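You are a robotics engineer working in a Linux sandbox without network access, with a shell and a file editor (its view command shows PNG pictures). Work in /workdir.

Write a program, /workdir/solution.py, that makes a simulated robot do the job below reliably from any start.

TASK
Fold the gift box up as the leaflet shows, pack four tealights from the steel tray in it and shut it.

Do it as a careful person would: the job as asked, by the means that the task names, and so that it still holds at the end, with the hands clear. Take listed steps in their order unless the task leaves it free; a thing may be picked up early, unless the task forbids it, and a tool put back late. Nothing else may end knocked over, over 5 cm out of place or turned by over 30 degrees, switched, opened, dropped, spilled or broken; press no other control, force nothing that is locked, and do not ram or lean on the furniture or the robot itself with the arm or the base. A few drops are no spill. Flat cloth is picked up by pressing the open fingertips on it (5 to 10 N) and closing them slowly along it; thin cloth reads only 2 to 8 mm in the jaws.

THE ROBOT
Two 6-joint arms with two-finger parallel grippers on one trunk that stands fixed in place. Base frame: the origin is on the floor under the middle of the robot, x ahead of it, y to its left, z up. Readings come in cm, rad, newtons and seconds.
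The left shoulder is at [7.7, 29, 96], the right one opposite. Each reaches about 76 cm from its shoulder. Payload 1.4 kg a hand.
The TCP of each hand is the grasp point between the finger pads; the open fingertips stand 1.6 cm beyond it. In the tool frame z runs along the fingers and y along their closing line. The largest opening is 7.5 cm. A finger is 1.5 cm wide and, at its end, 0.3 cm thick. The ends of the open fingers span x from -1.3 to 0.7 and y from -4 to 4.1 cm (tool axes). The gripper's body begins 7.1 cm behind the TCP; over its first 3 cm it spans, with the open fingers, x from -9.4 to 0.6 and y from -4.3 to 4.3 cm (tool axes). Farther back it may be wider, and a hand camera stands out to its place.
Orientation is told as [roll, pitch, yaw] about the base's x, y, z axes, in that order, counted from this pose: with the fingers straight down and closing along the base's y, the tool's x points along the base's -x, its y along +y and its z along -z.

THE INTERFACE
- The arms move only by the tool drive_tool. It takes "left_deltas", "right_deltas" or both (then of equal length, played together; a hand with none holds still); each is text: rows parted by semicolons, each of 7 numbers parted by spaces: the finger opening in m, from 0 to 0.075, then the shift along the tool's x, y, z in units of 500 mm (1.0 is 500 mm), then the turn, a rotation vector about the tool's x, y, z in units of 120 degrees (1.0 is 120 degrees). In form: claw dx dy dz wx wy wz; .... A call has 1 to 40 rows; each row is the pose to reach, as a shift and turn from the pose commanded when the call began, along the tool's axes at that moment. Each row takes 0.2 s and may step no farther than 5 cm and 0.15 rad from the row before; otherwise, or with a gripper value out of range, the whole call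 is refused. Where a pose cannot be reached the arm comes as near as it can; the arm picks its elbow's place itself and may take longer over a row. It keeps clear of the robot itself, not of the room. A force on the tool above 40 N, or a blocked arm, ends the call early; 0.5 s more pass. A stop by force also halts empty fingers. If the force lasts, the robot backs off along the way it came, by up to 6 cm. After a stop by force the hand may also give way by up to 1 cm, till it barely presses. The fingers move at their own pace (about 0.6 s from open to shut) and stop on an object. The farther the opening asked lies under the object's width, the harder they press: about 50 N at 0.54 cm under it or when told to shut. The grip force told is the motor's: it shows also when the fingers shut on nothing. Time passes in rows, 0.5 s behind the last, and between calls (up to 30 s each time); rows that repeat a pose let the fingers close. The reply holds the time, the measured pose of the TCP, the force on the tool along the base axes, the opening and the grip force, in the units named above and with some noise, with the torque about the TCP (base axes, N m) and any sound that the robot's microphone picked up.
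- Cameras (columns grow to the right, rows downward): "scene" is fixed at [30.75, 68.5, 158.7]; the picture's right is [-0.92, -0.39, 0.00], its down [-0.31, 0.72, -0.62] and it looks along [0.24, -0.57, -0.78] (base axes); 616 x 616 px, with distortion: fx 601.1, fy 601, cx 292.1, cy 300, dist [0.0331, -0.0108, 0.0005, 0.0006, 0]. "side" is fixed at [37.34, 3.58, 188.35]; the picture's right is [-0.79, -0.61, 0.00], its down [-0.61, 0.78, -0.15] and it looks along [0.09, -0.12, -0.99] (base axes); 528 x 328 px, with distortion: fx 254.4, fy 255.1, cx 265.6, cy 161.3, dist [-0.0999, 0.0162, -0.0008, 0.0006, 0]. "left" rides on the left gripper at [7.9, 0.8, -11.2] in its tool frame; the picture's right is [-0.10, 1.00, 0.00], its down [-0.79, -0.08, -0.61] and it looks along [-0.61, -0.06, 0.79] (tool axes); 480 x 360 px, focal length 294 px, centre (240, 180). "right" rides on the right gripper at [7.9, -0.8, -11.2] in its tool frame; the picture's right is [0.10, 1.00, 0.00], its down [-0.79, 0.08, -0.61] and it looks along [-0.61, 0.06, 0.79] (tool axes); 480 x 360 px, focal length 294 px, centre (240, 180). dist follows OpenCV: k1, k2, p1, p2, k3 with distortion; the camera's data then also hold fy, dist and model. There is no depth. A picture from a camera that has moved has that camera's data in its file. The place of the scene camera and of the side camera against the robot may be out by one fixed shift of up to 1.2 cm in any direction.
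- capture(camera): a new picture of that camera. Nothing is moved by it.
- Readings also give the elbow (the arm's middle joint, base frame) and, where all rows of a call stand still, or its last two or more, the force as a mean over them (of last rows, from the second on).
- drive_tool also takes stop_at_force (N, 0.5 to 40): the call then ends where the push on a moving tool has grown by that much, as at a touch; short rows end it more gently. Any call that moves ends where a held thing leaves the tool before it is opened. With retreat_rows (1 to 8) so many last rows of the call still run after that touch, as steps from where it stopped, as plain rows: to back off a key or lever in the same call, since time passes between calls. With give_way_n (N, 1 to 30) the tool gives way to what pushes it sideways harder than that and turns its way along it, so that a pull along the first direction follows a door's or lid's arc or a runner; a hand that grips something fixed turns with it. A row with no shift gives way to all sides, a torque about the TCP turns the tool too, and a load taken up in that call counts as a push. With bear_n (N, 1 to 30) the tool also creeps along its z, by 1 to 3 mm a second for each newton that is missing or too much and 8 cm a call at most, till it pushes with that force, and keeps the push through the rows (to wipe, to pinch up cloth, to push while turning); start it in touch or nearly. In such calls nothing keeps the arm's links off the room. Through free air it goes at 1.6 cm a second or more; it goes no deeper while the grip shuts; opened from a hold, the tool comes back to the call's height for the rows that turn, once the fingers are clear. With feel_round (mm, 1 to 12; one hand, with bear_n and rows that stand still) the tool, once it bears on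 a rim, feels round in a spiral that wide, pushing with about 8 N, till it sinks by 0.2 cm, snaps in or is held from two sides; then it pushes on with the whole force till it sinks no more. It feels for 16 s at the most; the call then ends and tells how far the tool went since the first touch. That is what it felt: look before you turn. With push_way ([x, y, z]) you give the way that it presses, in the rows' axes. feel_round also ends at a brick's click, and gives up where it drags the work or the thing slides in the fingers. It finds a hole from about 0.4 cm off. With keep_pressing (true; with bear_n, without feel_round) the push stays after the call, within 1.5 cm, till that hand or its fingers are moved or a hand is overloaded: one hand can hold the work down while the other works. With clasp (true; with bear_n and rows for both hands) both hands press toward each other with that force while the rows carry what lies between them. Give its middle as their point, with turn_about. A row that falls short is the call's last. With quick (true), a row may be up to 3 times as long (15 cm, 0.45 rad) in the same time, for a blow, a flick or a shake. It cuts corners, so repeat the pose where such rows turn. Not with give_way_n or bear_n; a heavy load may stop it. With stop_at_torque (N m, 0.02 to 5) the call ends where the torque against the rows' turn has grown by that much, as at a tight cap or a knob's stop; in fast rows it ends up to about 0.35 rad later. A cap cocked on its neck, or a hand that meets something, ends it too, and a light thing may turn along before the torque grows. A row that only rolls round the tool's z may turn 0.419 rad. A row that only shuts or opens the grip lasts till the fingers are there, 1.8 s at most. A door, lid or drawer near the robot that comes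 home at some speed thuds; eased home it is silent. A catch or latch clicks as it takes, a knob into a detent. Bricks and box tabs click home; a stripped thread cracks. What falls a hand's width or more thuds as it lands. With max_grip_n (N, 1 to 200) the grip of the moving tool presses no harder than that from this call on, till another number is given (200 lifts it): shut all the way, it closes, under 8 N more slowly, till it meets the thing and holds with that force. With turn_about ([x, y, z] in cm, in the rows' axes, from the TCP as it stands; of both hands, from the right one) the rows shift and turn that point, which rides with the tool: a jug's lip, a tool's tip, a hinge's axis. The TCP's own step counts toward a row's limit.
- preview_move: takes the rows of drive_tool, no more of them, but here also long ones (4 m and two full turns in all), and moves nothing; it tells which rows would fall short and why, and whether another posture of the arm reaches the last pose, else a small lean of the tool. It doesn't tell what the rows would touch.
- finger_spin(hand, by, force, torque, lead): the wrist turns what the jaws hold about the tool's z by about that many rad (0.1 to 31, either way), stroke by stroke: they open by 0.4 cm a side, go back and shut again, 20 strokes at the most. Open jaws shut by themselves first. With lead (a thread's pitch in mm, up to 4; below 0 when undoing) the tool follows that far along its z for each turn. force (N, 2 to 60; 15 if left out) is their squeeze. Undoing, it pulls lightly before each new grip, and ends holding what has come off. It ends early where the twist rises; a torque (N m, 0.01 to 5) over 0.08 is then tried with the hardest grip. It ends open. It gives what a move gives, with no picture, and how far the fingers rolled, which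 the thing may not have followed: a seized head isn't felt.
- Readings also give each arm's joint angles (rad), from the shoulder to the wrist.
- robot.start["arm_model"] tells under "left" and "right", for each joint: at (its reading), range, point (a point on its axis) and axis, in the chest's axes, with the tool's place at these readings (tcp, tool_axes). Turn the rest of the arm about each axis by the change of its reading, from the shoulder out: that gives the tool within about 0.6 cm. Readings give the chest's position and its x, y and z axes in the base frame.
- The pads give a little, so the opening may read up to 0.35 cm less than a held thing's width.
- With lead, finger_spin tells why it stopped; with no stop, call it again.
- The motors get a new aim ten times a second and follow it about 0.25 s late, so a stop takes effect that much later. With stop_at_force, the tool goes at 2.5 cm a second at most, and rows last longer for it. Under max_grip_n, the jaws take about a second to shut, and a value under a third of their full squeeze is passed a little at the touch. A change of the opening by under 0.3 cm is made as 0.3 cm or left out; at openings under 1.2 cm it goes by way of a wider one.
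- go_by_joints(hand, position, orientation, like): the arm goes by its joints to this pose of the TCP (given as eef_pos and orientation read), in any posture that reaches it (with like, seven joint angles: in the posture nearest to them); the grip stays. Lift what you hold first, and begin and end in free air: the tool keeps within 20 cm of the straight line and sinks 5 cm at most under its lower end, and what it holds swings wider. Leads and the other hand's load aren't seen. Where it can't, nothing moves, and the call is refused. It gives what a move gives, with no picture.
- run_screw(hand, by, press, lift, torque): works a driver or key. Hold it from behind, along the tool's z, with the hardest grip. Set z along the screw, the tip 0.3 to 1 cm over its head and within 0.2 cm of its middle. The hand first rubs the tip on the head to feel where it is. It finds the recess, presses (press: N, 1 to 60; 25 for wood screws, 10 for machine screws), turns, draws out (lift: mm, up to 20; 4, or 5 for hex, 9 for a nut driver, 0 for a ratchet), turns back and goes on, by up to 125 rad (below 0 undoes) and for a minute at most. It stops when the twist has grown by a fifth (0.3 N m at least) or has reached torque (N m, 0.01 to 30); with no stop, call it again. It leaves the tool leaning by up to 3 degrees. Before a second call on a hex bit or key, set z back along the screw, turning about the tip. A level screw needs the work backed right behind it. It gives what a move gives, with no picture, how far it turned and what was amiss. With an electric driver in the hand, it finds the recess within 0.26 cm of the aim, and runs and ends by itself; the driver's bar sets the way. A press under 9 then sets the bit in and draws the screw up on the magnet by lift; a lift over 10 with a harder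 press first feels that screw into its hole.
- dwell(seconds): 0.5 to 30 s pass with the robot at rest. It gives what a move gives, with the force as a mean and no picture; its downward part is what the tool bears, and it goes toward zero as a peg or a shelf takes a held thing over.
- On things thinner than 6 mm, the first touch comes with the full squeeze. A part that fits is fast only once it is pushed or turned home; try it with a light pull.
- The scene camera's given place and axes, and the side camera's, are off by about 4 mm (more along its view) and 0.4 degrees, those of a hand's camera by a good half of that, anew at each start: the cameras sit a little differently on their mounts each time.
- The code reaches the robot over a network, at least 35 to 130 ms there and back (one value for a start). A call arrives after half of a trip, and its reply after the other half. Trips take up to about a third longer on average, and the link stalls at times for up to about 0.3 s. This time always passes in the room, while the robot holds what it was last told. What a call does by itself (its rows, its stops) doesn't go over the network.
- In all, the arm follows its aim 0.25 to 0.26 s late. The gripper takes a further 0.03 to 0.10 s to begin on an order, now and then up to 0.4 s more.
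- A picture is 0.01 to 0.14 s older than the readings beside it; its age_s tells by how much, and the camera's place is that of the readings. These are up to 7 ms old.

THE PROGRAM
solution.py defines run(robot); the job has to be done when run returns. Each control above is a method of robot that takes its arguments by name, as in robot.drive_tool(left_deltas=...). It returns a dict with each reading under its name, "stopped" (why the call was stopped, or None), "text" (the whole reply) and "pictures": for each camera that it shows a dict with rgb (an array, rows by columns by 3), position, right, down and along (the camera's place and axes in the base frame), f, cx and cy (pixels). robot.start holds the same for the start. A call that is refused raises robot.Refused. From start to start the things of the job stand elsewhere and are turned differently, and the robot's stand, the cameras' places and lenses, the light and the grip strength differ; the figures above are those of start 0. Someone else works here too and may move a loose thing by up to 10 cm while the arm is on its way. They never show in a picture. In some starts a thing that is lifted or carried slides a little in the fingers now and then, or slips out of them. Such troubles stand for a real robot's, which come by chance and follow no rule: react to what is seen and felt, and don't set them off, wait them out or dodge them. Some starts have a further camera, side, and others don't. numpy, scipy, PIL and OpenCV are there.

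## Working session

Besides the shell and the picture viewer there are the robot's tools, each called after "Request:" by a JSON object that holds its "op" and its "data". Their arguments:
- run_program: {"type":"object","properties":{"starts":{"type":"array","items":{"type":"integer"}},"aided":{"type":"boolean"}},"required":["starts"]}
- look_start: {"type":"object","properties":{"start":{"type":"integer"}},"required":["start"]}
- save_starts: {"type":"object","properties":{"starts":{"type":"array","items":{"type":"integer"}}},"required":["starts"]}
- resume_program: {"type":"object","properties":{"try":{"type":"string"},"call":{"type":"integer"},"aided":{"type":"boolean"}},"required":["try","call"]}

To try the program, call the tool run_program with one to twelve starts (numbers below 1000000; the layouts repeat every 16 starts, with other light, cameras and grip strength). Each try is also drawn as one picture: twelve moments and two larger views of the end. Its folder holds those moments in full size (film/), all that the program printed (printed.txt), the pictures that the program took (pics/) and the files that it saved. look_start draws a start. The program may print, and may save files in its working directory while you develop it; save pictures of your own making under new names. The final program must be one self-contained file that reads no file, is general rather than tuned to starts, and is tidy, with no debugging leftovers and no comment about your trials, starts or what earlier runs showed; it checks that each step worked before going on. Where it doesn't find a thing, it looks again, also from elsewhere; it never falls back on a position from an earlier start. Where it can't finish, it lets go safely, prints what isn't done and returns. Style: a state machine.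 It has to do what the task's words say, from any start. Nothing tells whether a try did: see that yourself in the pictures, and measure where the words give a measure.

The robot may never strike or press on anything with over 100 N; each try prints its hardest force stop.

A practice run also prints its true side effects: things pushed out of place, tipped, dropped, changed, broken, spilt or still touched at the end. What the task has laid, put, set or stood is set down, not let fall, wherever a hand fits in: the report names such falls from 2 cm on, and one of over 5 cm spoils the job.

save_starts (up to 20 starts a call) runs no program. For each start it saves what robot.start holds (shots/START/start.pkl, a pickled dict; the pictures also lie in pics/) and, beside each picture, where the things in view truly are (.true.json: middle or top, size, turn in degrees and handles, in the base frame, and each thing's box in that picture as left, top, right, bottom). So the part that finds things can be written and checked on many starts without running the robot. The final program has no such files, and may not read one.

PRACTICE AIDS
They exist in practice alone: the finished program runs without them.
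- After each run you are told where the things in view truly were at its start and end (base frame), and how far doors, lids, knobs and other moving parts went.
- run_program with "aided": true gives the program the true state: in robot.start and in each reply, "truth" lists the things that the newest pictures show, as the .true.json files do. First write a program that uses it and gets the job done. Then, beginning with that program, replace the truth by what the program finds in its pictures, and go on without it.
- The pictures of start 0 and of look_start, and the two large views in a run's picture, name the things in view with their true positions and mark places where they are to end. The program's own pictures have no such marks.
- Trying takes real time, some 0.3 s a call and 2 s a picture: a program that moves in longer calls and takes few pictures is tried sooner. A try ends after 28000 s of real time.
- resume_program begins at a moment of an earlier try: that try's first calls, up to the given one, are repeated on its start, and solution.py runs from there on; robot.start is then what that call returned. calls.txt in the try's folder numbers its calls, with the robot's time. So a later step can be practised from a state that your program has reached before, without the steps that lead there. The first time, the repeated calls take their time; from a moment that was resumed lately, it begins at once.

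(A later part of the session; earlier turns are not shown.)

```bash
cd /workdir && wc -l src/*.py && cat solution.py && cat src/f_folding.py
```

```text
  173 src/a_geometry.py
  122 src/b_box.py
  235 src/c_pictures.py
  261 src/d_belief.py
  299 src/e_arms.py
  395 src/f_folding.py
  231 src/g_packing.py
  254 src/h_job.py
 1970 total
import sys; sys.path.insert(0,'/workdir')
import dev
def run(robot):
    job=dev.begin(robot); dev.drive(job,job.find_things,until='fold_front_ears',troubles=1)


# ---------------------------------------------------------------- deeds of the hands

PRESS = 19  # with which the inner finger holds the card down


def side_of(hinge):
    return 1 if hinge.endswith("+") else -1


def raised(stop, height, speed=2.5):
    return Stop(shift(z=height) @ stop.tip, stop.gap, speed=speed)


def backed_off(stop, distance, speed=2.5):
    return Stop(stop.tip @ shift(z=-distance), stop.gap, speed=speed)


def clearance(spheres, others):
    distances = np.linalg.norm(spheres[0][:, None] - others[0], axis=2)
    return (distances - spheres[1][:, None] - others[1]).min()


class Hands(Body):
    """What the hands can do to the card, the tray and the tealights."""

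    HOVER = (3, 8.5)  # over a crease: clear of a standing wall, and near enough to see it well

    def __init__(self, robot):
        super().__init__(robot)
        self.parked, self.holding = set(), set()
        self.work_place = self.tray = self.tray_home = None

    # -- getting about

    def look(self, hand, *viewpoints):
        """Bring the belief up to date with the hand's camera, from where it is and from further
        viewpoints: card that is seen edge on leaves much in doubt. Returns the last picture."""
        views = [self.view(hand)]
        for stop in viewpoints:
            self.move(hand, stop)
            views.append(self.view(hand))
        if not self.belief.see(*views):
            raise Lost("the box is not where it was")
        if self.work_place is not None and not self.box_is_at(self.work_place):
            raise Failed("the box has left its place")
        return views[-1]

    def box_is_at(self, place):
        distance, angle = apart(self.belief.box, place)
        return distance < 3.5 and np.degrees(angle) < 10

    def rise(self, hand):
        arm = self.arms[hand]
        tops = [apply(m, PANELS[name].corners)[:, 2].max() for name, m in self.belief.poses().items()]
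        lack = max(self.belief.table + 11, max(tops) + 4) - arm.aimed_tip[2, 3]
        self.holding.discard(hand)
        if lack > 1:
            self.move(hand, Stop(arm.aimed_tip), Stop(shift(z=lack) @ arm.aimed_tip))

    def park(self, hand):
        if hand not in self.parked:
            self.rise(hand)
            aside = 42 if hand == "left" else -35
            self.swing(hand, pose(attitude(0), (30, aside, self.belief.table + 24)))
            self.parked.add(hand)

    def approach(self, hand, tip, gap=None):
        """Bring a hand over its work; the other one makes way, unless it holds the box."""
        for other in set(HANDS) - {hand} - self.holding:
            self.park(other)
        self.rise(hand)
        self.parked.discard(hand)
        self.swing(hand, tip)
        if gap is not None:
            self.move(hand, Stop(tip, gap), max_grip_n=200)

    def let_go(self, hand):
        arm = self.arms[hand]
        if hand not in self.parked:
            arm.extra, arm.gap = np.zeros(6), arm.opening
            self.move(hand, Stop(arm.tip, min(7.5, arm.opening + 2), speed=1))
            self.rise(hand)

    # -- raising a panel with one hand

    def nick(self, cut, length):
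        """Start a crease in a panel that lies flat. With one finger on the card and one on the table,
        the hand closes until the panel is a strut between them; then it tilts and takes it along."""
        arm, outside = cut.arm, -length - 0.6

        def level(opening):
            return cut.stop((outside, -0.3), 3.5, OUTER, 7.5, (0, -PRESS), 0.3, opening, 0)

        def tilted(tilt, less):
            return cut.stop(foot, -tilt, INNER, gap, (0, -PRESS), 0.5, gap - less)

        self.move(arm.hand, cut.stop((outside, 1), 3.5, OUTER, 7.5, speed=2))
        self.settle(arm.hand, 0.2)
        self.move(arm.hand, cut.stop((outside, -0.3), 3.5, OUTER, 7.5, speed=0.8), level(7.5),
                  *[level(opening) for opening in np.linspace(7.5, length, 8)], level(length), max_grip_n=35)
        if arm.squeeze < 6:
            self.move(arm.hand, *[level(length - 0.5)] * 3)
        foot, gap = cut.where(INNER), arm.opening
        most = next((tilt for tilt in (48, 44, 40, 36) if arm.posture(tilted(tilt + 3, 0).tip)[1] < 0.1), 32)
        self.move(arm.hand, tilted(-2, 0.35), tilted(4, 0.35), tilted(12, 0.7), tilted(most, 0.7))
        self.release(cut, -most)

    def release(self, cut, lean):
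        """Open, so that the panel springs back, and draw the hand out."""
        arm, foot = cut.arm, cut.where(INNER)
        arm.gap = arm.opening
        free = cut.stop(foot + (0, 0.6), max(lean, -15), INNER, 7, speed=1)
        self.move(arm.hand, cut.stop(foot, lean, INNER, arm.gap, (0, -6), 1),
                  cut.stop(foot, lean, INNER, 7, (0, -4), 0.6), free, backed_off(free, 5),
                  cut.stop(self.HOVER, gap=7.5), max_grip_n=200)

    def scoop(self, cut, length, angle, end, seconds):
        """The outer finger takes a raised edge, the inner one climbs the panel's face as they
        close, until the panel stands between them. The hand then turns it on to `end`."""
        arm, depth = cut.arm, length * sin(angle)

        def forked(fold, off=0.0, press=None, speed=0.3):
            gap = min(length * cos(fold) + 0.3, (depth * cos(fold) + CARD) / sin(fold)) + 1.6 * off
            press = np.interp(fold, (25, 60), (16, 5)) if press is None else press
            return cut.stop(on_panels([fold], [length]) - (off, depth), 0, OUTER, min(gap, 7.5), (0, -press),
                            speed, min(gap, 7.5) - 0.3 * (fold > angle), 0)

        def gripped(fold, gap=0.0, speed=0.6):
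            return cut.stop(on_panels([fold], [length - depth], 0), 90 - fold, gap=gap, force=(0, -3), speed=speed)

        self.move(arm.hand, raised(forked(angle, 1.1, 0), depth + 1, 2))
        self.settle(arm.hand)
        folds = [fold for fold in (13, 16, 20, 24, 28, 33, 40, 50, 62, 75) if fold > angle + 1]
        self.move(arm.hand, raised(forked(angle, 1.1, 0), -0.4, 0.8), forked(angle, 1.1, 8, 1),
                  forked(angle, 0.2, 8), forked(angle), *[forked(fold) for fold in folds if fold < 40], max_grip_n=45)
        if arm.squeeze > 3 or angle > 25:
            self.move(arm.hand, *[forked(fold) for fold in folds if fold >= 40], gripped(90, speed=0.3))
            end = next((fold for fold in range(end, 105, -5) if arm.posture(gripped(fold + 3).tip)[1] < 0.1), 105)
            way = np.linspace(90, end, 4)
            self.move(arm.hand, *[gripped(fold) for fold in way])
            self.wait(seconds)
            self.move(arm.hand, *[gripped(fold, speed=1) for fold in way[::-1]])
        arm.gap = arm.opening
        free = Stop(arm.tip, 7, speed=1)
        self.move(arm.hand, raised(free, 0.3, 1), raised(free, 6), cut.stop(self.HOVER, gap=7.5), max_grip_n=200)

    def flatten(self, cut, length, angle, least, seconds):
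        """Lay a standing panel over on the card, so that it springs back to about upright."""
        hand, inside = cut.arm.hand, min(4.8, 6.6 - length * cos(angle))
        self.move(hand, cut.stop((inside, length * sin(angle) + 1.3), 0, INNER, 7.5, speed=2))
        self.settle(hand)
        self.move(hand, cut.stop((inside, -0.4), 0, INNER, 7.5, speed=0.8),
                  cut.stop((inside, -0.4), 0, INNER, 7.5, (0, -10), 1, share=0.5))
        foot = cut.where(INNER)
        start = foot[0] + length * cos(angle - 5)
        stops = [cut.stop(foot, -tilt, INNER, gap, (push, -PRESS - push / 2), 0.6) for tilt, gap, push in zip(
            (5, 19, 32, 34, 34), np.linspace(start, least, 5), (0, 0, 2, 6, 8))]
        self.move(hand, cut.stop(foot, 0, INNER, 7.5, (0, -PRESS), 1), *stops, max_grip_n=25)
        self.wait(seconds)
        self.release(cut, -34)

    def fold_up(self, cut, length, enough, end=140, seconds=4):
        """Fold a panel, round after round, until it stays at `enough`. Card springs back,
        so it is turned as far as `end` and held there for some `seconds`."""
        hand, hinge, belief, least = cut.arm.hand, cut.hinge, self.belief, 1.5
        self.approach(hand, cut.stop((2, 14)).tip, 7.5)
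        self.look(hand)
        self.look(hand, cut.stop((-3.5, 8.5)))
        for _ in range(6):
            angle = belief.angles[hinge]
            if angle >= enough:
                break
            belief.loosen(2, *[name for name in HINGES if PANELS[name].parent == hinge])
            if angle < 9:
                belief.expect_fold(hinge, 14, angle)
                self.nick(cut, length)
            elif angle < 54:
                belief.expect_fold(hinge, 0.5 * end, angle)
                self.scoop(cut, length, angle, end, seconds)
            else:
                belief.expect_fold(hinge, 87, angle)
                self.flatten(cut, length, angle, least, seconds)
                least, seconds = 1.2, seconds + 4
            self.look(hand, cut.stop((-3.5, 8.5)))
        if belief.angles[hinge] < enough:
            raise Failed(f"the {hinge} does not stay up")

    def right_wall(self, hand, hinge):
        """Push a side wall that has sagged outward back past the upright."""
        cut = Section(self.arms[hand], hinge, -2, [(2, 0)])
        edge = -WALL * cos(min(90, self.belief.angles[hinge]))

        def stop(x, z, speed=2.5):
            return cut.stop((x, z), 0, OUTER, 4, speed=speed)

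        self.approach(hand, stop(edge - 1.5, 11).tip, 4)
        self.belief.expect_fold(hinge, 85)
        self.move(hand, stop(edge - 1.5, 7), stop(edge - 1.5, 3.2), stop(edge - 0.5, 3.2))
        self.trace(hand, [stop(-0.2, 3.2, 1)], [stop(0.5, 3.2, 1)])
        self.wait(5)
        self.move(hand, stop(-1.7, 3.2, 1), stop(-1.7, 10))
        self.look(hand)

    # -- moving and holding the box

    def carry(self, goal):
        """Take the box by a standing side wall and slide it to a place."""
        belief = self.belief

        def cost(cut):
            there = goal @ inverse(belief.box) @ cut.stop((0, 1.8)).tip
            return cut.awkwardness + cut.arm.awkwardness(there) + 0.05 * abs(cut.along - 2)

        cut = min((Section(arm, hinge, along, [(0, 0)]) for arm in self.arms.values()
                   for hinge in ("side+", "side-") if belief.angles[hinge] > 50
                   for along in (-4, 0, 4)), key=cost)
        hand, arm = cut.arm.hand, cut.arm
        self.approach(hand, cut.stop((0, 10)).tip, 4)
        self.look(hand)
        lean = 90 - belief.angles[cut.hinge]
        point = on_panels([90 - lean], [1.7], 0)
        grasp = cut.stop(point, lean, gap=4, speed=1.5)
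        self.move(hand, raised(grasp, 7), backed_off(grasp, 4), grasp)
        self.settle(hand)
        self.grip(hand, 0, 40)
        if arm.opening > 0.8:
            raise Failed("the side wall is not between the fingers")
        held, end = inverse(arm.tip) @ belief.box, Stop(goal @ inverse(belief.box) @ grasp.tip, 0)
        try:
            self.move(hand, raised(Stop(grasp.tip), 0.3), raised(end, 0.3, 1.5), end, through=False)
            self.settle(hand)
        finally:
            belief.expect_box(arm.tip @ held, 1.0, 4)
            belief.loosen(3, cut.hinge)
        self.move(hand, Stop(end.tip, 4), Stop(end.tip, 4), raised(Stop(end.tip), 9))
        self.look(hand)

    def hold_floor(self, hand, busy):
        """Press the floor down with shut fingers, leaning away from the other hand's `busy` poses."""
        arm, belief = self.arms[hand], self.belief
        other = next(a for a in self.arms.values() if a is not arm)
        taken = [np.concatenate(part) for part in zip(
            *[arm_spheres(other.chain, other.posture(tip)[0]) for tip in busy])]
        card = np.vstack([apply(m, PANELS[name].samples) for name, m in belief.poses().items()])
        card = card[card[:, 2] > belief.table + 1]
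        choices = []
        for x, roll, toward, lean in product((-3, 0, 3), (-90, -45, 0, 45, 90), range(-60, 61, 30), (20, 35)):
            point = apply(belief.box, (x, 6, 0.2))
            tip = pose(attitude(arm.bearing(point) + roll, lean, toward - roll), point)
            q, shortfall = arm.posture(tip)
            centres, radii = arm_spheres(arm.chain, q)
            room = min(clearance((centres[1:], radii[1:]), (card, 0)),
                       (centres[3:, 2] - radii[3:]).min() - belief.table)
            choices.append((min(clearance((centres, radii), taken), 4) + 2 * min(room, 1.5)
                            - 5 * shortfall - 0.02 * lean - 0.005 * abs(roll), inverse(belief.box) @ tip))
        grasp = max(choices, key=lambda choice: choice[0])[1]
        self.approach(hand, shift(z=11) @ belief.box @ grasp, 0)
        self.look(hand)
        tip = belief.box @ grasp
        self.move(hand, Stop(shift(z=8) @ tip), Stop(shift(z=2) @ tip), Stop(tip, speed=1),
                  Stop(tip, force=(0, 0, -22)))
        self.holding.add(hand)

    def hold_front(self, hand):
        """Take the rolled front wall between the fingers."""
        cut = Section(self.arms[hand], "front")
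        self.approach(hand, cut.stop((0.33, 10)).tip, 4)
        self.look(hand)
        self.move(hand, cut.stop((0.33, 8), gap=4), cut.stop((0.33, 1.5), gap=4))
        self.settle(hand)
        grasp = cut.stop((0.33, 1.5))
        self.move(hand, grasp, grasp, cut.stop((0.33, 1.5), force=(0, -5)), max_grip_n=30)
        self.belief.expect_shift(0.3, 1.5)
        self.holding.add(hand)

    # -- the ears

    def ear_stop(self, arm, hinge, fold, off=0.0):
        """A fingertip low on an ear's outer face, where the side wall bears the push best."""
        belief, side, end = self.belief, side_of(hinge), -1 if "front" in hinge else 1
        ear = panel_poses(belief.box, {**belief.angles, hinge: fold})[hinge]
        length = np.ptp(PANELS[hinge].corners[:, 1])
        point = apply(ear, (side * (HALF_WIDTH + 1), end * (EAR_CREASE + 0.7 * length), -off))
        point[2] = belief.table + 1.2
        outward, away, bearing = azimuth(-ear[:3, 2]), azimuth(end * belief.box[:3, 1]), arm.bearing(point)
        wanted = wrap(away - bearing) + (wrap(outward - away) if fold > 90 else 0)
        yaw = bearing + np.clip(wanted, -108, 108)
        lean = np.interp(fold, (110, 135), (0, 22)) * sin(min(90, 1.5 * abs(bearing + wanted - yaw)))
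        gap = np.interp(fold, (100, 120), (4, 0))
        finger = np.sign(side * belief.box[:3, 0] @ attitude(away)[:, 1])
        return Stop(pose(attitude(yaw, lean, outward + 180 - yaw), point) @ shift(-0.7, -finger * gap / 2),
                    gap, speed=1.5)

    def fold_ear(self, hand, hinge, enough):
        """Sweep an ear inward, far past its place, until it stays at `enough`."""
        arm, belief = self.arms[hand], self.belief

        def stop(fold, off=0.0):
            return self.ear_stop(arm, hinge, fold, off)

        self.approach(hand, raised(stop(belief.angles[hinge], 1.5), 10).tip, 4)
        self.look(hand)
        for end in (155, 162, 166):
            angle = belief.angles[hinge]
            if angle >= enough:
                return
            belief.expect_fold(hinge, 80, angle)
            belief.loosen(6, PANELS[hinge].parent)
            self.move(hand, raised(stop(angle, 1.5), 8), raised(stop(angle, 1.5), 5), stop(angle, 1.5))
            self.settle(hand)
            folds = [fold for fold in (15, 40, 65, 90, 112, 134, end) if fold > angle + 5]
            self.trace(hand, *[[stop(fold - 10), stop(fold)] for fold in folds], [stop(end)])
            self.wait(2)
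            self.move(hand, stop(end - 20), stop(115), stop(95), raised(stop(95), 9))
            self.look(hand)
        if belief.angles[hinge] < enough:
            raise Failed(f"the {hinge} does not stay in")

    # -- the double front wall

    # Pairs of the front wall's angle and the roll over its rim, as the three creases share them
    # when the inner wall is pushed near its end.
    ROLL_WAY = ((15, 10), (30, 14), (46, 20), (62, 28), (74, 38), (78, 55), (79, 75), (81, 95),
                (83, 113), (85, 130))

    def front_angles(self):
        angles = self.belief.angles
        return angles["front"], angles["rim"] + angles["inner"]

    def expect_front(self, *pairs):
        self.belief.guesses = [{"front": front, "rim": 0.5 * roll, "inner": 0.5 * roll} for front, roll in pairs]
        self.belief.loosen(5, "front ear+", "front ear-", "side+", "side-")
        self.belief.expect_shift(0.4, 1.5)

    def sweep_stop(self, cut, front, roll):
        lean = np.interp(front + roll, (150, 200), (55, 30))
        return cut.stop(on_inner_wall(front, roll, 3.5), lean, OUTER, 7.5, 1.5 * heading(front + roll + 90), 1.5)

    def sweep_front(self, hand):
        """Kink the inner wall's end up, slide a finger under it and sweep the whole front up and over."""
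        arm = self.arms[hand]
        cut = Section(arm, "rim")
        self.approach(hand, cut.stop((-1, 11)).tip, 7.5)
        self.look(hand)
        if sum(self.front_angles()) < 10:
            self.expect_front((0, 5))
            if not any(self.nick(cut, RIM + INNER_WALL) for _ in range(3)):
                raise Failed("the inner wall's edge slips off the finger")
            self.look(hand)
        cut.hinge = "front"

        def under(x, z, force=(0, 0), speed=1.0):
            return cut.stop((x, z), 55, OUTER, 7.5, force, speed)

        self.expect_front((47, 50), (47, 15), (0, 5), (25, 25), (70, 60), (55, 85))
        self.move(hand, under(-12.5, 5, speed=3), under(-11.5, 1.2, speed=1.5))
        self.settle(hand)
        self.move(hand, under(-11.5, 0.25, (0, -4)))
        self.trace(hand, [under(-9.5, 0.25, (2, -4))], [under(-8.4, 0.25, (2, -4))], limit=3)
        self.trace(hand, *[[self.sweep_stop(cut, *pair)] for pair in self.ROLL_WAY[:-1]], limit=5)
        self.wait(3)
        self.move(hand, cut.stop(on_inner_wall(75, 75, 3.5), 45, OUTER, 7.5, speed=1.5),
                  cut.stop(on_inner_wall(55, 50, 3.5, 2), 45, OUTER, 7.5), cut.stop((-5, 14), gap=7.5))
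        self.look(hand)

    def tuck_front(self, hand):
        """Roll the inner wall down with one finger while the other backs the front wall,
        then squeeze the two walls together at their feet, so that the tabs take."""
        cut = Section(self.arms[hand], "front")
        self.approach(hand, cut.stop((-5, 14)).tip, 5)
        self.look(hand)
        start = self.front_angles()

        def astride(front, roll, off=0.2, push=2.0):
            lean = np.interp(roll, (55, 80, 97, 113, 130), (50, 40, 30, 20, 12))
            point, outward = on_inner_wall(front, roll, 3.6, off), heading(front - 90)
            gap = ((point - [0, CARD / 2]) @ outward - CARD / 2) / (outward @ [cos(lean), sin(lean)])
            gap = np.clip(gap, 4.5 if roll < 95 else 3.3, 7.5)
            return cut.stop(point, lean, INNER, gap, push * heading(min(front + roll + 100, 265)), 1 if push else 2)

        def at_foot(z, gap, force, lean=0, x=-0.1):
            return cut.stop((x, z), lean, OUTER, gap, force, 1)

        self.expect_front((90, 180), (53, 86), (70, 60), (50, 50), (70, 115), start)
        self.move(hand, astride(*start, 3, 0), astride(*start, 1, 0))
        self.settle(hand)
        self.trace(hand, *[[astride(*pair)] for pair in self.ROLL_WAY if pair[1] > min(start[1] + 5, 110)],
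                   *[[at_foot(z, 3.3, (0, -2), 5, -0.3)] for z in (1.8, 0.9, 0.3, 0.2)], limit=6.5)
        for gap in (2.4, 1.8, 1.2, 0):
            self.move(hand, *[at_foot(0.35, gap, (1, -1))] * 2)
        self.trace(hand, *[[at_foot(0.35, 0, (2, 0), x=0.4)]] * 2, limit=6)
        self.move(hand, cut.stop((0.4, 1), gap=3, speed=1.5), cut.stop((0.4, 11), gap=3))
        self.look(hand)
```

```bash
cd /workdir && cat src/e_arms.py
```

```text
# ---------------------------------------------------------------- moving the arms

STIFFNESS = np.array([80, 80, 80, 12, 10, 10.0])  # of the joints, N m per rad
DEAD_BAND = np.array([0.007, 0.024, 0.0165, 0.021, 0.021, 0.015])  # from their friction, rad
SAG = np.array([0, 0.0045, 0.002, 0, 0, 0])  # under the arm's weight, rad
WRIST = (-4.4, 0, -18.3)  # seen from the fingertips
RIGHT_LIMIT = -38.5  # for the wrist: a wall with a shelf may stand on that side


class Stop:
    """A place on a hand's way: the tip's pose, the opening, and the force to push with
    at a point that lies `aside` along the fingers' closing line."""

    def __init__(self, tip, gap=None, force=(0, 0, 0), speed=2.5, aside=0.0):
        self.tip, self.gap, self.speed = tip, gap, speed
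        self.force = np.r_[force, np.cross(aside * tip[:3, 1], force)]


class Arm:
    """Turns ways of the true fingertips into commands that allow for the joints' offsets,
    friction and softness."""

    def __init__(self, hand, chain, belief, reply):
        self.hand, self.chain, self.belief = hand, chain, belief
        self.read(reply)
        self.restart()

    def restart(self):
        self.command = self.chain.tip(self.joints)
        self.aim, self.lead = self.joints.copy(), np.zeros(6)
        self.gap, self.force, self.extra = self.opening, np.zeros(6), np.zeros(6)

    def read(self, reply):
        self.joints = np.array(reply[self.hand + "_joint angles"])[JOINTS]
        self.opening = reply[self.hand + "_finger_gap"]
        self.squeeze = reply[self.hand + "_grip_force"]

    @property
    def tip(self):
        return self.chain.tip(self.joints + self.belief.offsets(self.hand))

    @property
    def aimed_tip(self):
        return self.chain.tip(self.aim + self.belief.offsets(self.hand))

    def solve(self, tip, near=None):
        """The joint readings at which the true fingertips stand at a pose."""
        offsets = self.belief.offsets(self.hand)
        low, high = self.chain.limits.T + offsets + [[0.06], [-0.06]]
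        low[2], high[3] = 0.7 + offsets[2], 1.42 + offsets[3]
        start = self.chain.guess(tip) if near is None else near + offsets
        return self.chain.solve(tip, start, low, high) - offsets

    def posture(self, tip):
        """The true joint angles for a pose, and how far short of it they fall."""
        q = self.solve(tip) + self.belief.offsets(self.hand)
        distance, angle = apart(tip, self.chain.tip(q))
        return q, distance + 10 * angle

    def bearing(self, point):
        return azimuth(point - self.chain.points[0])

    def radius(self, point):
        return np.linalg.norm((point - self.chain.points[0])[:2])

    def awkwardness(self, *tips):
        total = 0
        for tip in tips:
            q, shortfall = self.posture(tip)
            total += (shortfall + 0.3 * abs(q[5]) + 0.004 * (self.radius(tip[:3, 3]) - 36) ** 2
                      + max(0, RIGHT_LIMIT - apply(tip, WRIST)[1]))
        return total

    def reaching(self, point, lean, offset=shift()):
        """A pose at a point, with the camera toward the shoulder as far as the wrist has room."""
        for turn in range(0, 81, 10):
            tip = pose(attitude(self.bearing(point) - turn, lean), point) @ offset
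            if apply(tip, WRIST)[1] > RIGHT_LIMIT:
                break
        return tip

    def viewpoint(self, point, distance):
        """A pose from which the hand's camera sees a point well clear of the fingers."""
        return self.reaching(point, np.clip(3 * (self.radius(point) - 42), 0, 35),
                             shift(distance * sin(23) - 7.9, 0, 12.8 - distance * cos(23)))

    def steps(self, stops):
        """Joint aims, openings and forces, one for each row."""
        tip, q, gap, force, steps = self.aimed_tip, self.aim, self.gap, self.force, []
        for stop in stops:
            end_gap = gap if stop.gap is None else stop.gap
            distance, angle = apart(tip, stop.tip)
            count = int(np.ceil(max(distance / stop.speed, angle / min(0.13, 0.1 * stop.speed),
                                    abs(end_gap - gap) / 2.5,
                                    np.linalg.norm(stop.force[:3] - force[:3]) / 4, 0.1) - 0.05))
            for i in range(1, count + 1):
                share = i / count
                q = self.solve(between(tip, stop.tip, share), q)
                steps.append((q, gap + share * (end_gap - gap), force + share * (stop.force - force)))
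            tip, gap, force = stop.tip, end_gap, stop.force
        return steps

    def command_for(self, q, lead, force):
        torque = self.chain.jacobian(q).T @ (force + self.extra) / 100
        low, high = self.chain.limits.T + [[0.005], [-0.005]]
        return self.chain.tip(np.clip(q + lead - SAG + torque / STIFFNESS, low, high))

    def commands(self, steps):
        """Lead each joint by its dead band in the way that it has to go."""
        rows, lack = [], (self.aim - self.joints) * (not self.force.any())
        for q, gap, force in steps:
            rate = np.clip((q - self.aim + lack) / 0.003, -1, 1)
            self.lead = rate * DEAD_BAND + (1 - np.abs(rate)) * self.lead * 0.7
            lack = 0.6 * lack
            self.aim, self.gap, self.force = q, gap, force
            rows.append((self.command_for(q, self.lead, force), gap))
        return rows

    def text_for(self, rows):
        """The rows (tip pose, opening) as drive_tool takes them."""
        origin, lines = TIP @ inverse(self.command), []
        for self.command, gap in rows:
            delta = origin @ self.command @ inverse(TIP)
            numbers = np.r_[np.clip(gap, 0, 7.5) / 100, delta[:3, 3] / 50,
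                            rotation_vector(delta[:3, :3]) / np.radians(120)]
            lines.append(" ".join(f"{n:.6f}" for n in numbers))
        return "; ".join(lines)

    def insist(self, limit):
        """Push harder from now on, by what would take up the tip's lag."""
        jacobian = self.chain.jacobian(self.joints)[:3]
        softness = jacobian / STIFFNESS @ jacobian.T / 100
        extra = self.extra[:3] + 0.5 * np.linalg.solve(softness, (self.aimed_tip - self.tip)[:3, 3])
        self.extra[:3] = extra * limit / max(limit, np.linalg.norm(extra))

    def correction(self):
        """A row that takes up what the joints still lack of their aims."""
        lack = self.aim - self.joints
        onward = np.sign(lack) * np.maximum(np.sign(lack) * self.lead + np.abs(lack), DEAD_BAND)
        self.lead = np.where(np.abs(lack) > 0.003, np.clip(onward, -2 * DEAD_BAND, 2 * DEAD_BAND),
                             0.5 * self.lead)
        return [(self.command_for(self.aim, self.lead, self.force), self.gap)]


class Stopped(Failed):
    """A move that the robot cut short."""


class Body:
    """The robot: both arms and the cameras."""

    def __init__(self, robot):
        self.robot = robot
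        start = robot.start
        chest = pose(np.array(start["chest axes"]).T, start["chest position"])
        chains = {hand: Chain(start["arm_model"][hand], chest) for hand in HANDS}
        self.belief = Belief(chains)
        self.arms = {hand: Arm(hand, chains[hand], self.belief, start) for hand in HANDS}
        self.fixed_cameras = [name for name in start["pictures"] if name not in HANDS]

    def call(self, control, **arguments):
        reply = getattr(self.robot, control)(**arguments)
        if "left_joint angles" in reply:
            for arm in self.arms.values():
                arm.read(reply)
        return reply

    def view(self, name):
        picture = self.call("capture", camera=name)["pictures"][name]
        return View(name, picture, {hand: arm.joints for hand, arm in self.arms.items()},
                    {hand: arm.opening for hand, arm in self.arms.items()})

    def wait(self, seconds):
        self.call("dwell", seconds=seconds)

    def play(self, rows, through=True, **options):
        """Send rows (tip pose, opening) for one hand or both, split where they step too far."""
        length = max(len(r) for r in rows.values())
        rows = {hand: r + r[-1:] * (length - len(r)) for hand, r in rows.items()}
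        last = {hand: self.arms[hand].command for hand in rows}
        fine = {hand: [] for hand in rows}
        to_tcp = inverse(TIP)
        for i in range(length):
            spans = [apart(last[hand] @ to_tcp, rows[hand][i][0] @ to_tcp) for hand in rows]
            parts = int(max(max(d / 4.7, a / 0.147) for d, a in spans)) + 1
            for hand in rows:
                tip, gap = rows[hand][i]
                fine[hand] += [(between(last[hand], tip, (k + 1) / parts), gap) for k in range(parts)]
                last[hand] = tip
        done, count = 0, len(next(iter(fine.values())))
        while done < count:
            reply = self.call("drive_tool", **options, **{
                hand + "_deltas": self.arms[hand].text_for(fine[hand][done:done + 40])
                for hand in fine})
            stop = reply["stopped"] or ""
            shortfalls = [float(cm) + 10 * float(rad) for cm, rad in
                          re.findall(r"short by ([\d.]+) cm and ([\d.]+) rad", reply["text"])]
            if through and "held thing left" in stop:
                done += int(re.search(r"row (\d+)", stop)[1])
            elif stop or max(shortfalls, default=0) > 3:
                for hand in fine:
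                    self.arms[hand].restart()
                raise Stopped(stop or "out of reach")
            else:
                done += 40
            if stop or shortfalls:  # the robot now counts from where the hands stand
                for hand in fine:
                    self.arms[hand].command = self.arms[hand].chain.tip(self.arms[hand].joints)
                if stop or done < count:
                    return self.play({hand: fine[hand][min(done, count - 1):] for hand in fine}, through, **options)

    def move(self, hand, *stops, **options):
        self.move_both({hand: stops}, **options)

    def move_both(self, ways, **options):
        self.play({hand: self.arms[hand].commands(self.arms[hand].steps(stops))
                   for hand, stops in ways.items()}, **options)

    def trace(self, hand, *ways, limit=4):
        """Go along one list of stops after the other, pushing harder where the hand lags."""
        arm = self.arms[hand]
        for stops in ways:
            self.move(hand, *stops)
            arm.insist(limit)
        arm.extra = np.zeros(6)

    def grip(self, hand, gap, force=200):
        """Move the fingers alone, and wait until they are there."""
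        arm = self.arms[hand]
        arm.gap = gap
        self.play({hand: [(arm.command, gap)]}, max_grip_n=force)

    def settle(self, hand, tolerance=0.25, tries=2):
        """Bring a hand that is in free air to where it was sent."""
        arm = self.arms[hand]
        for _ in range(tries):
            if apart(arm.tip, arm.aimed_tip)[0] < tolerance:
                break
            self.play({hand: arm.correction()})

    def swing(self, hand, tip):
        """Go by the joints; this also makes the robot's own aim known again."""
        arm = self.arms[hand]
        q = arm.solve(tip)
        command = arm.chain.tip(q)
        tcp = command @ inverse(TIP)
        angles = Rotation.from_matrix(tcp[:3, :3] @ FINGERS_DOWN).as_euler("xyz")
        reply = self.call("go_by_joints", hand=hand, position=tcp[:3, 3].tolist(),
                          orientation=angles.tolist(), like=np.insert(q, 2, 0).tolist())
        if reply["stopped"]:
            arm.restart()
            raise Stopped(reply["stopped"])
        arm.command, arm.aim = command, q
        arm.lead, arm.force, arm.extra = np.zeros((3, 6))


OUTER, MIDDLE, INNER = -1, 0, 1  # of the two fingers, across a crease


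class Section:
    """A hand that works in the upright plane across a crease, its fingers closing in that plane:
    x runs inward from the crease, z up from the table."""

    def __init__(self, arm, hinge, along=0.0, samples=((0, 0), (0, -35))):
        """`samples` are pairs of x and lean that the hand will have to reach."""
        self.arm, self.hinge, self.along = arm, hinge, along
        costs = {}
        for self.yaw in (90, -90):
            costs[self.yaw] = arm.awkwardness(*[self.stop((x, 1), lean).tip for x, lean in samples])
        self.yaw = min(costs, key=costs.get)
        self.awkwardness = costs[self.yaw]

    @property
    def frame(self):
        panel = PANELS[self.hinge]
        inward = np.cross(panel.axis, [0, 0, 1])
        origin = panel.pivot * [1, 1, 0] + np.abs(panel.axis) * self.along
        return self.arm.belief.box @ pose(rz(azimuth(inward)), origin)

    @property
    def sense(self):
        return -np.sign(self.yaw)

    def stop(self, point, lean=0.0, finger=MIDDLE, gap=0.0, force=(0, 0), speed=2.5,
             opening=None, share=1.0):
        """One finger at a point, the hand leaning outward. `opening` is asked for instead of
        `gap` to squeeze; with a `share` under 1 the other finger bears part of the force."""
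        x, z = np.asarray(point) - finger * gap / 2 * np.array([cos(lean), sin(lean)])
        frame = self.frame
        tip = frame @ pose(ry(-lean) @ attitude(self.yaw), (x, 0, z))
        return Stop(tip, gap if opening is None else opening, frame[:3, :3] @ [force[0], 0, force[1]],
                    speed, finger * self.sense * share * gap / 2)

    def where(self, finger):
        """Where a finger has got to."""
        tip = inverse(self.frame) @ self.arm.tip
        return apply(tip, (0, finger * self.sense * self.arm.opening / 2, 0))[[0, 2]]
```

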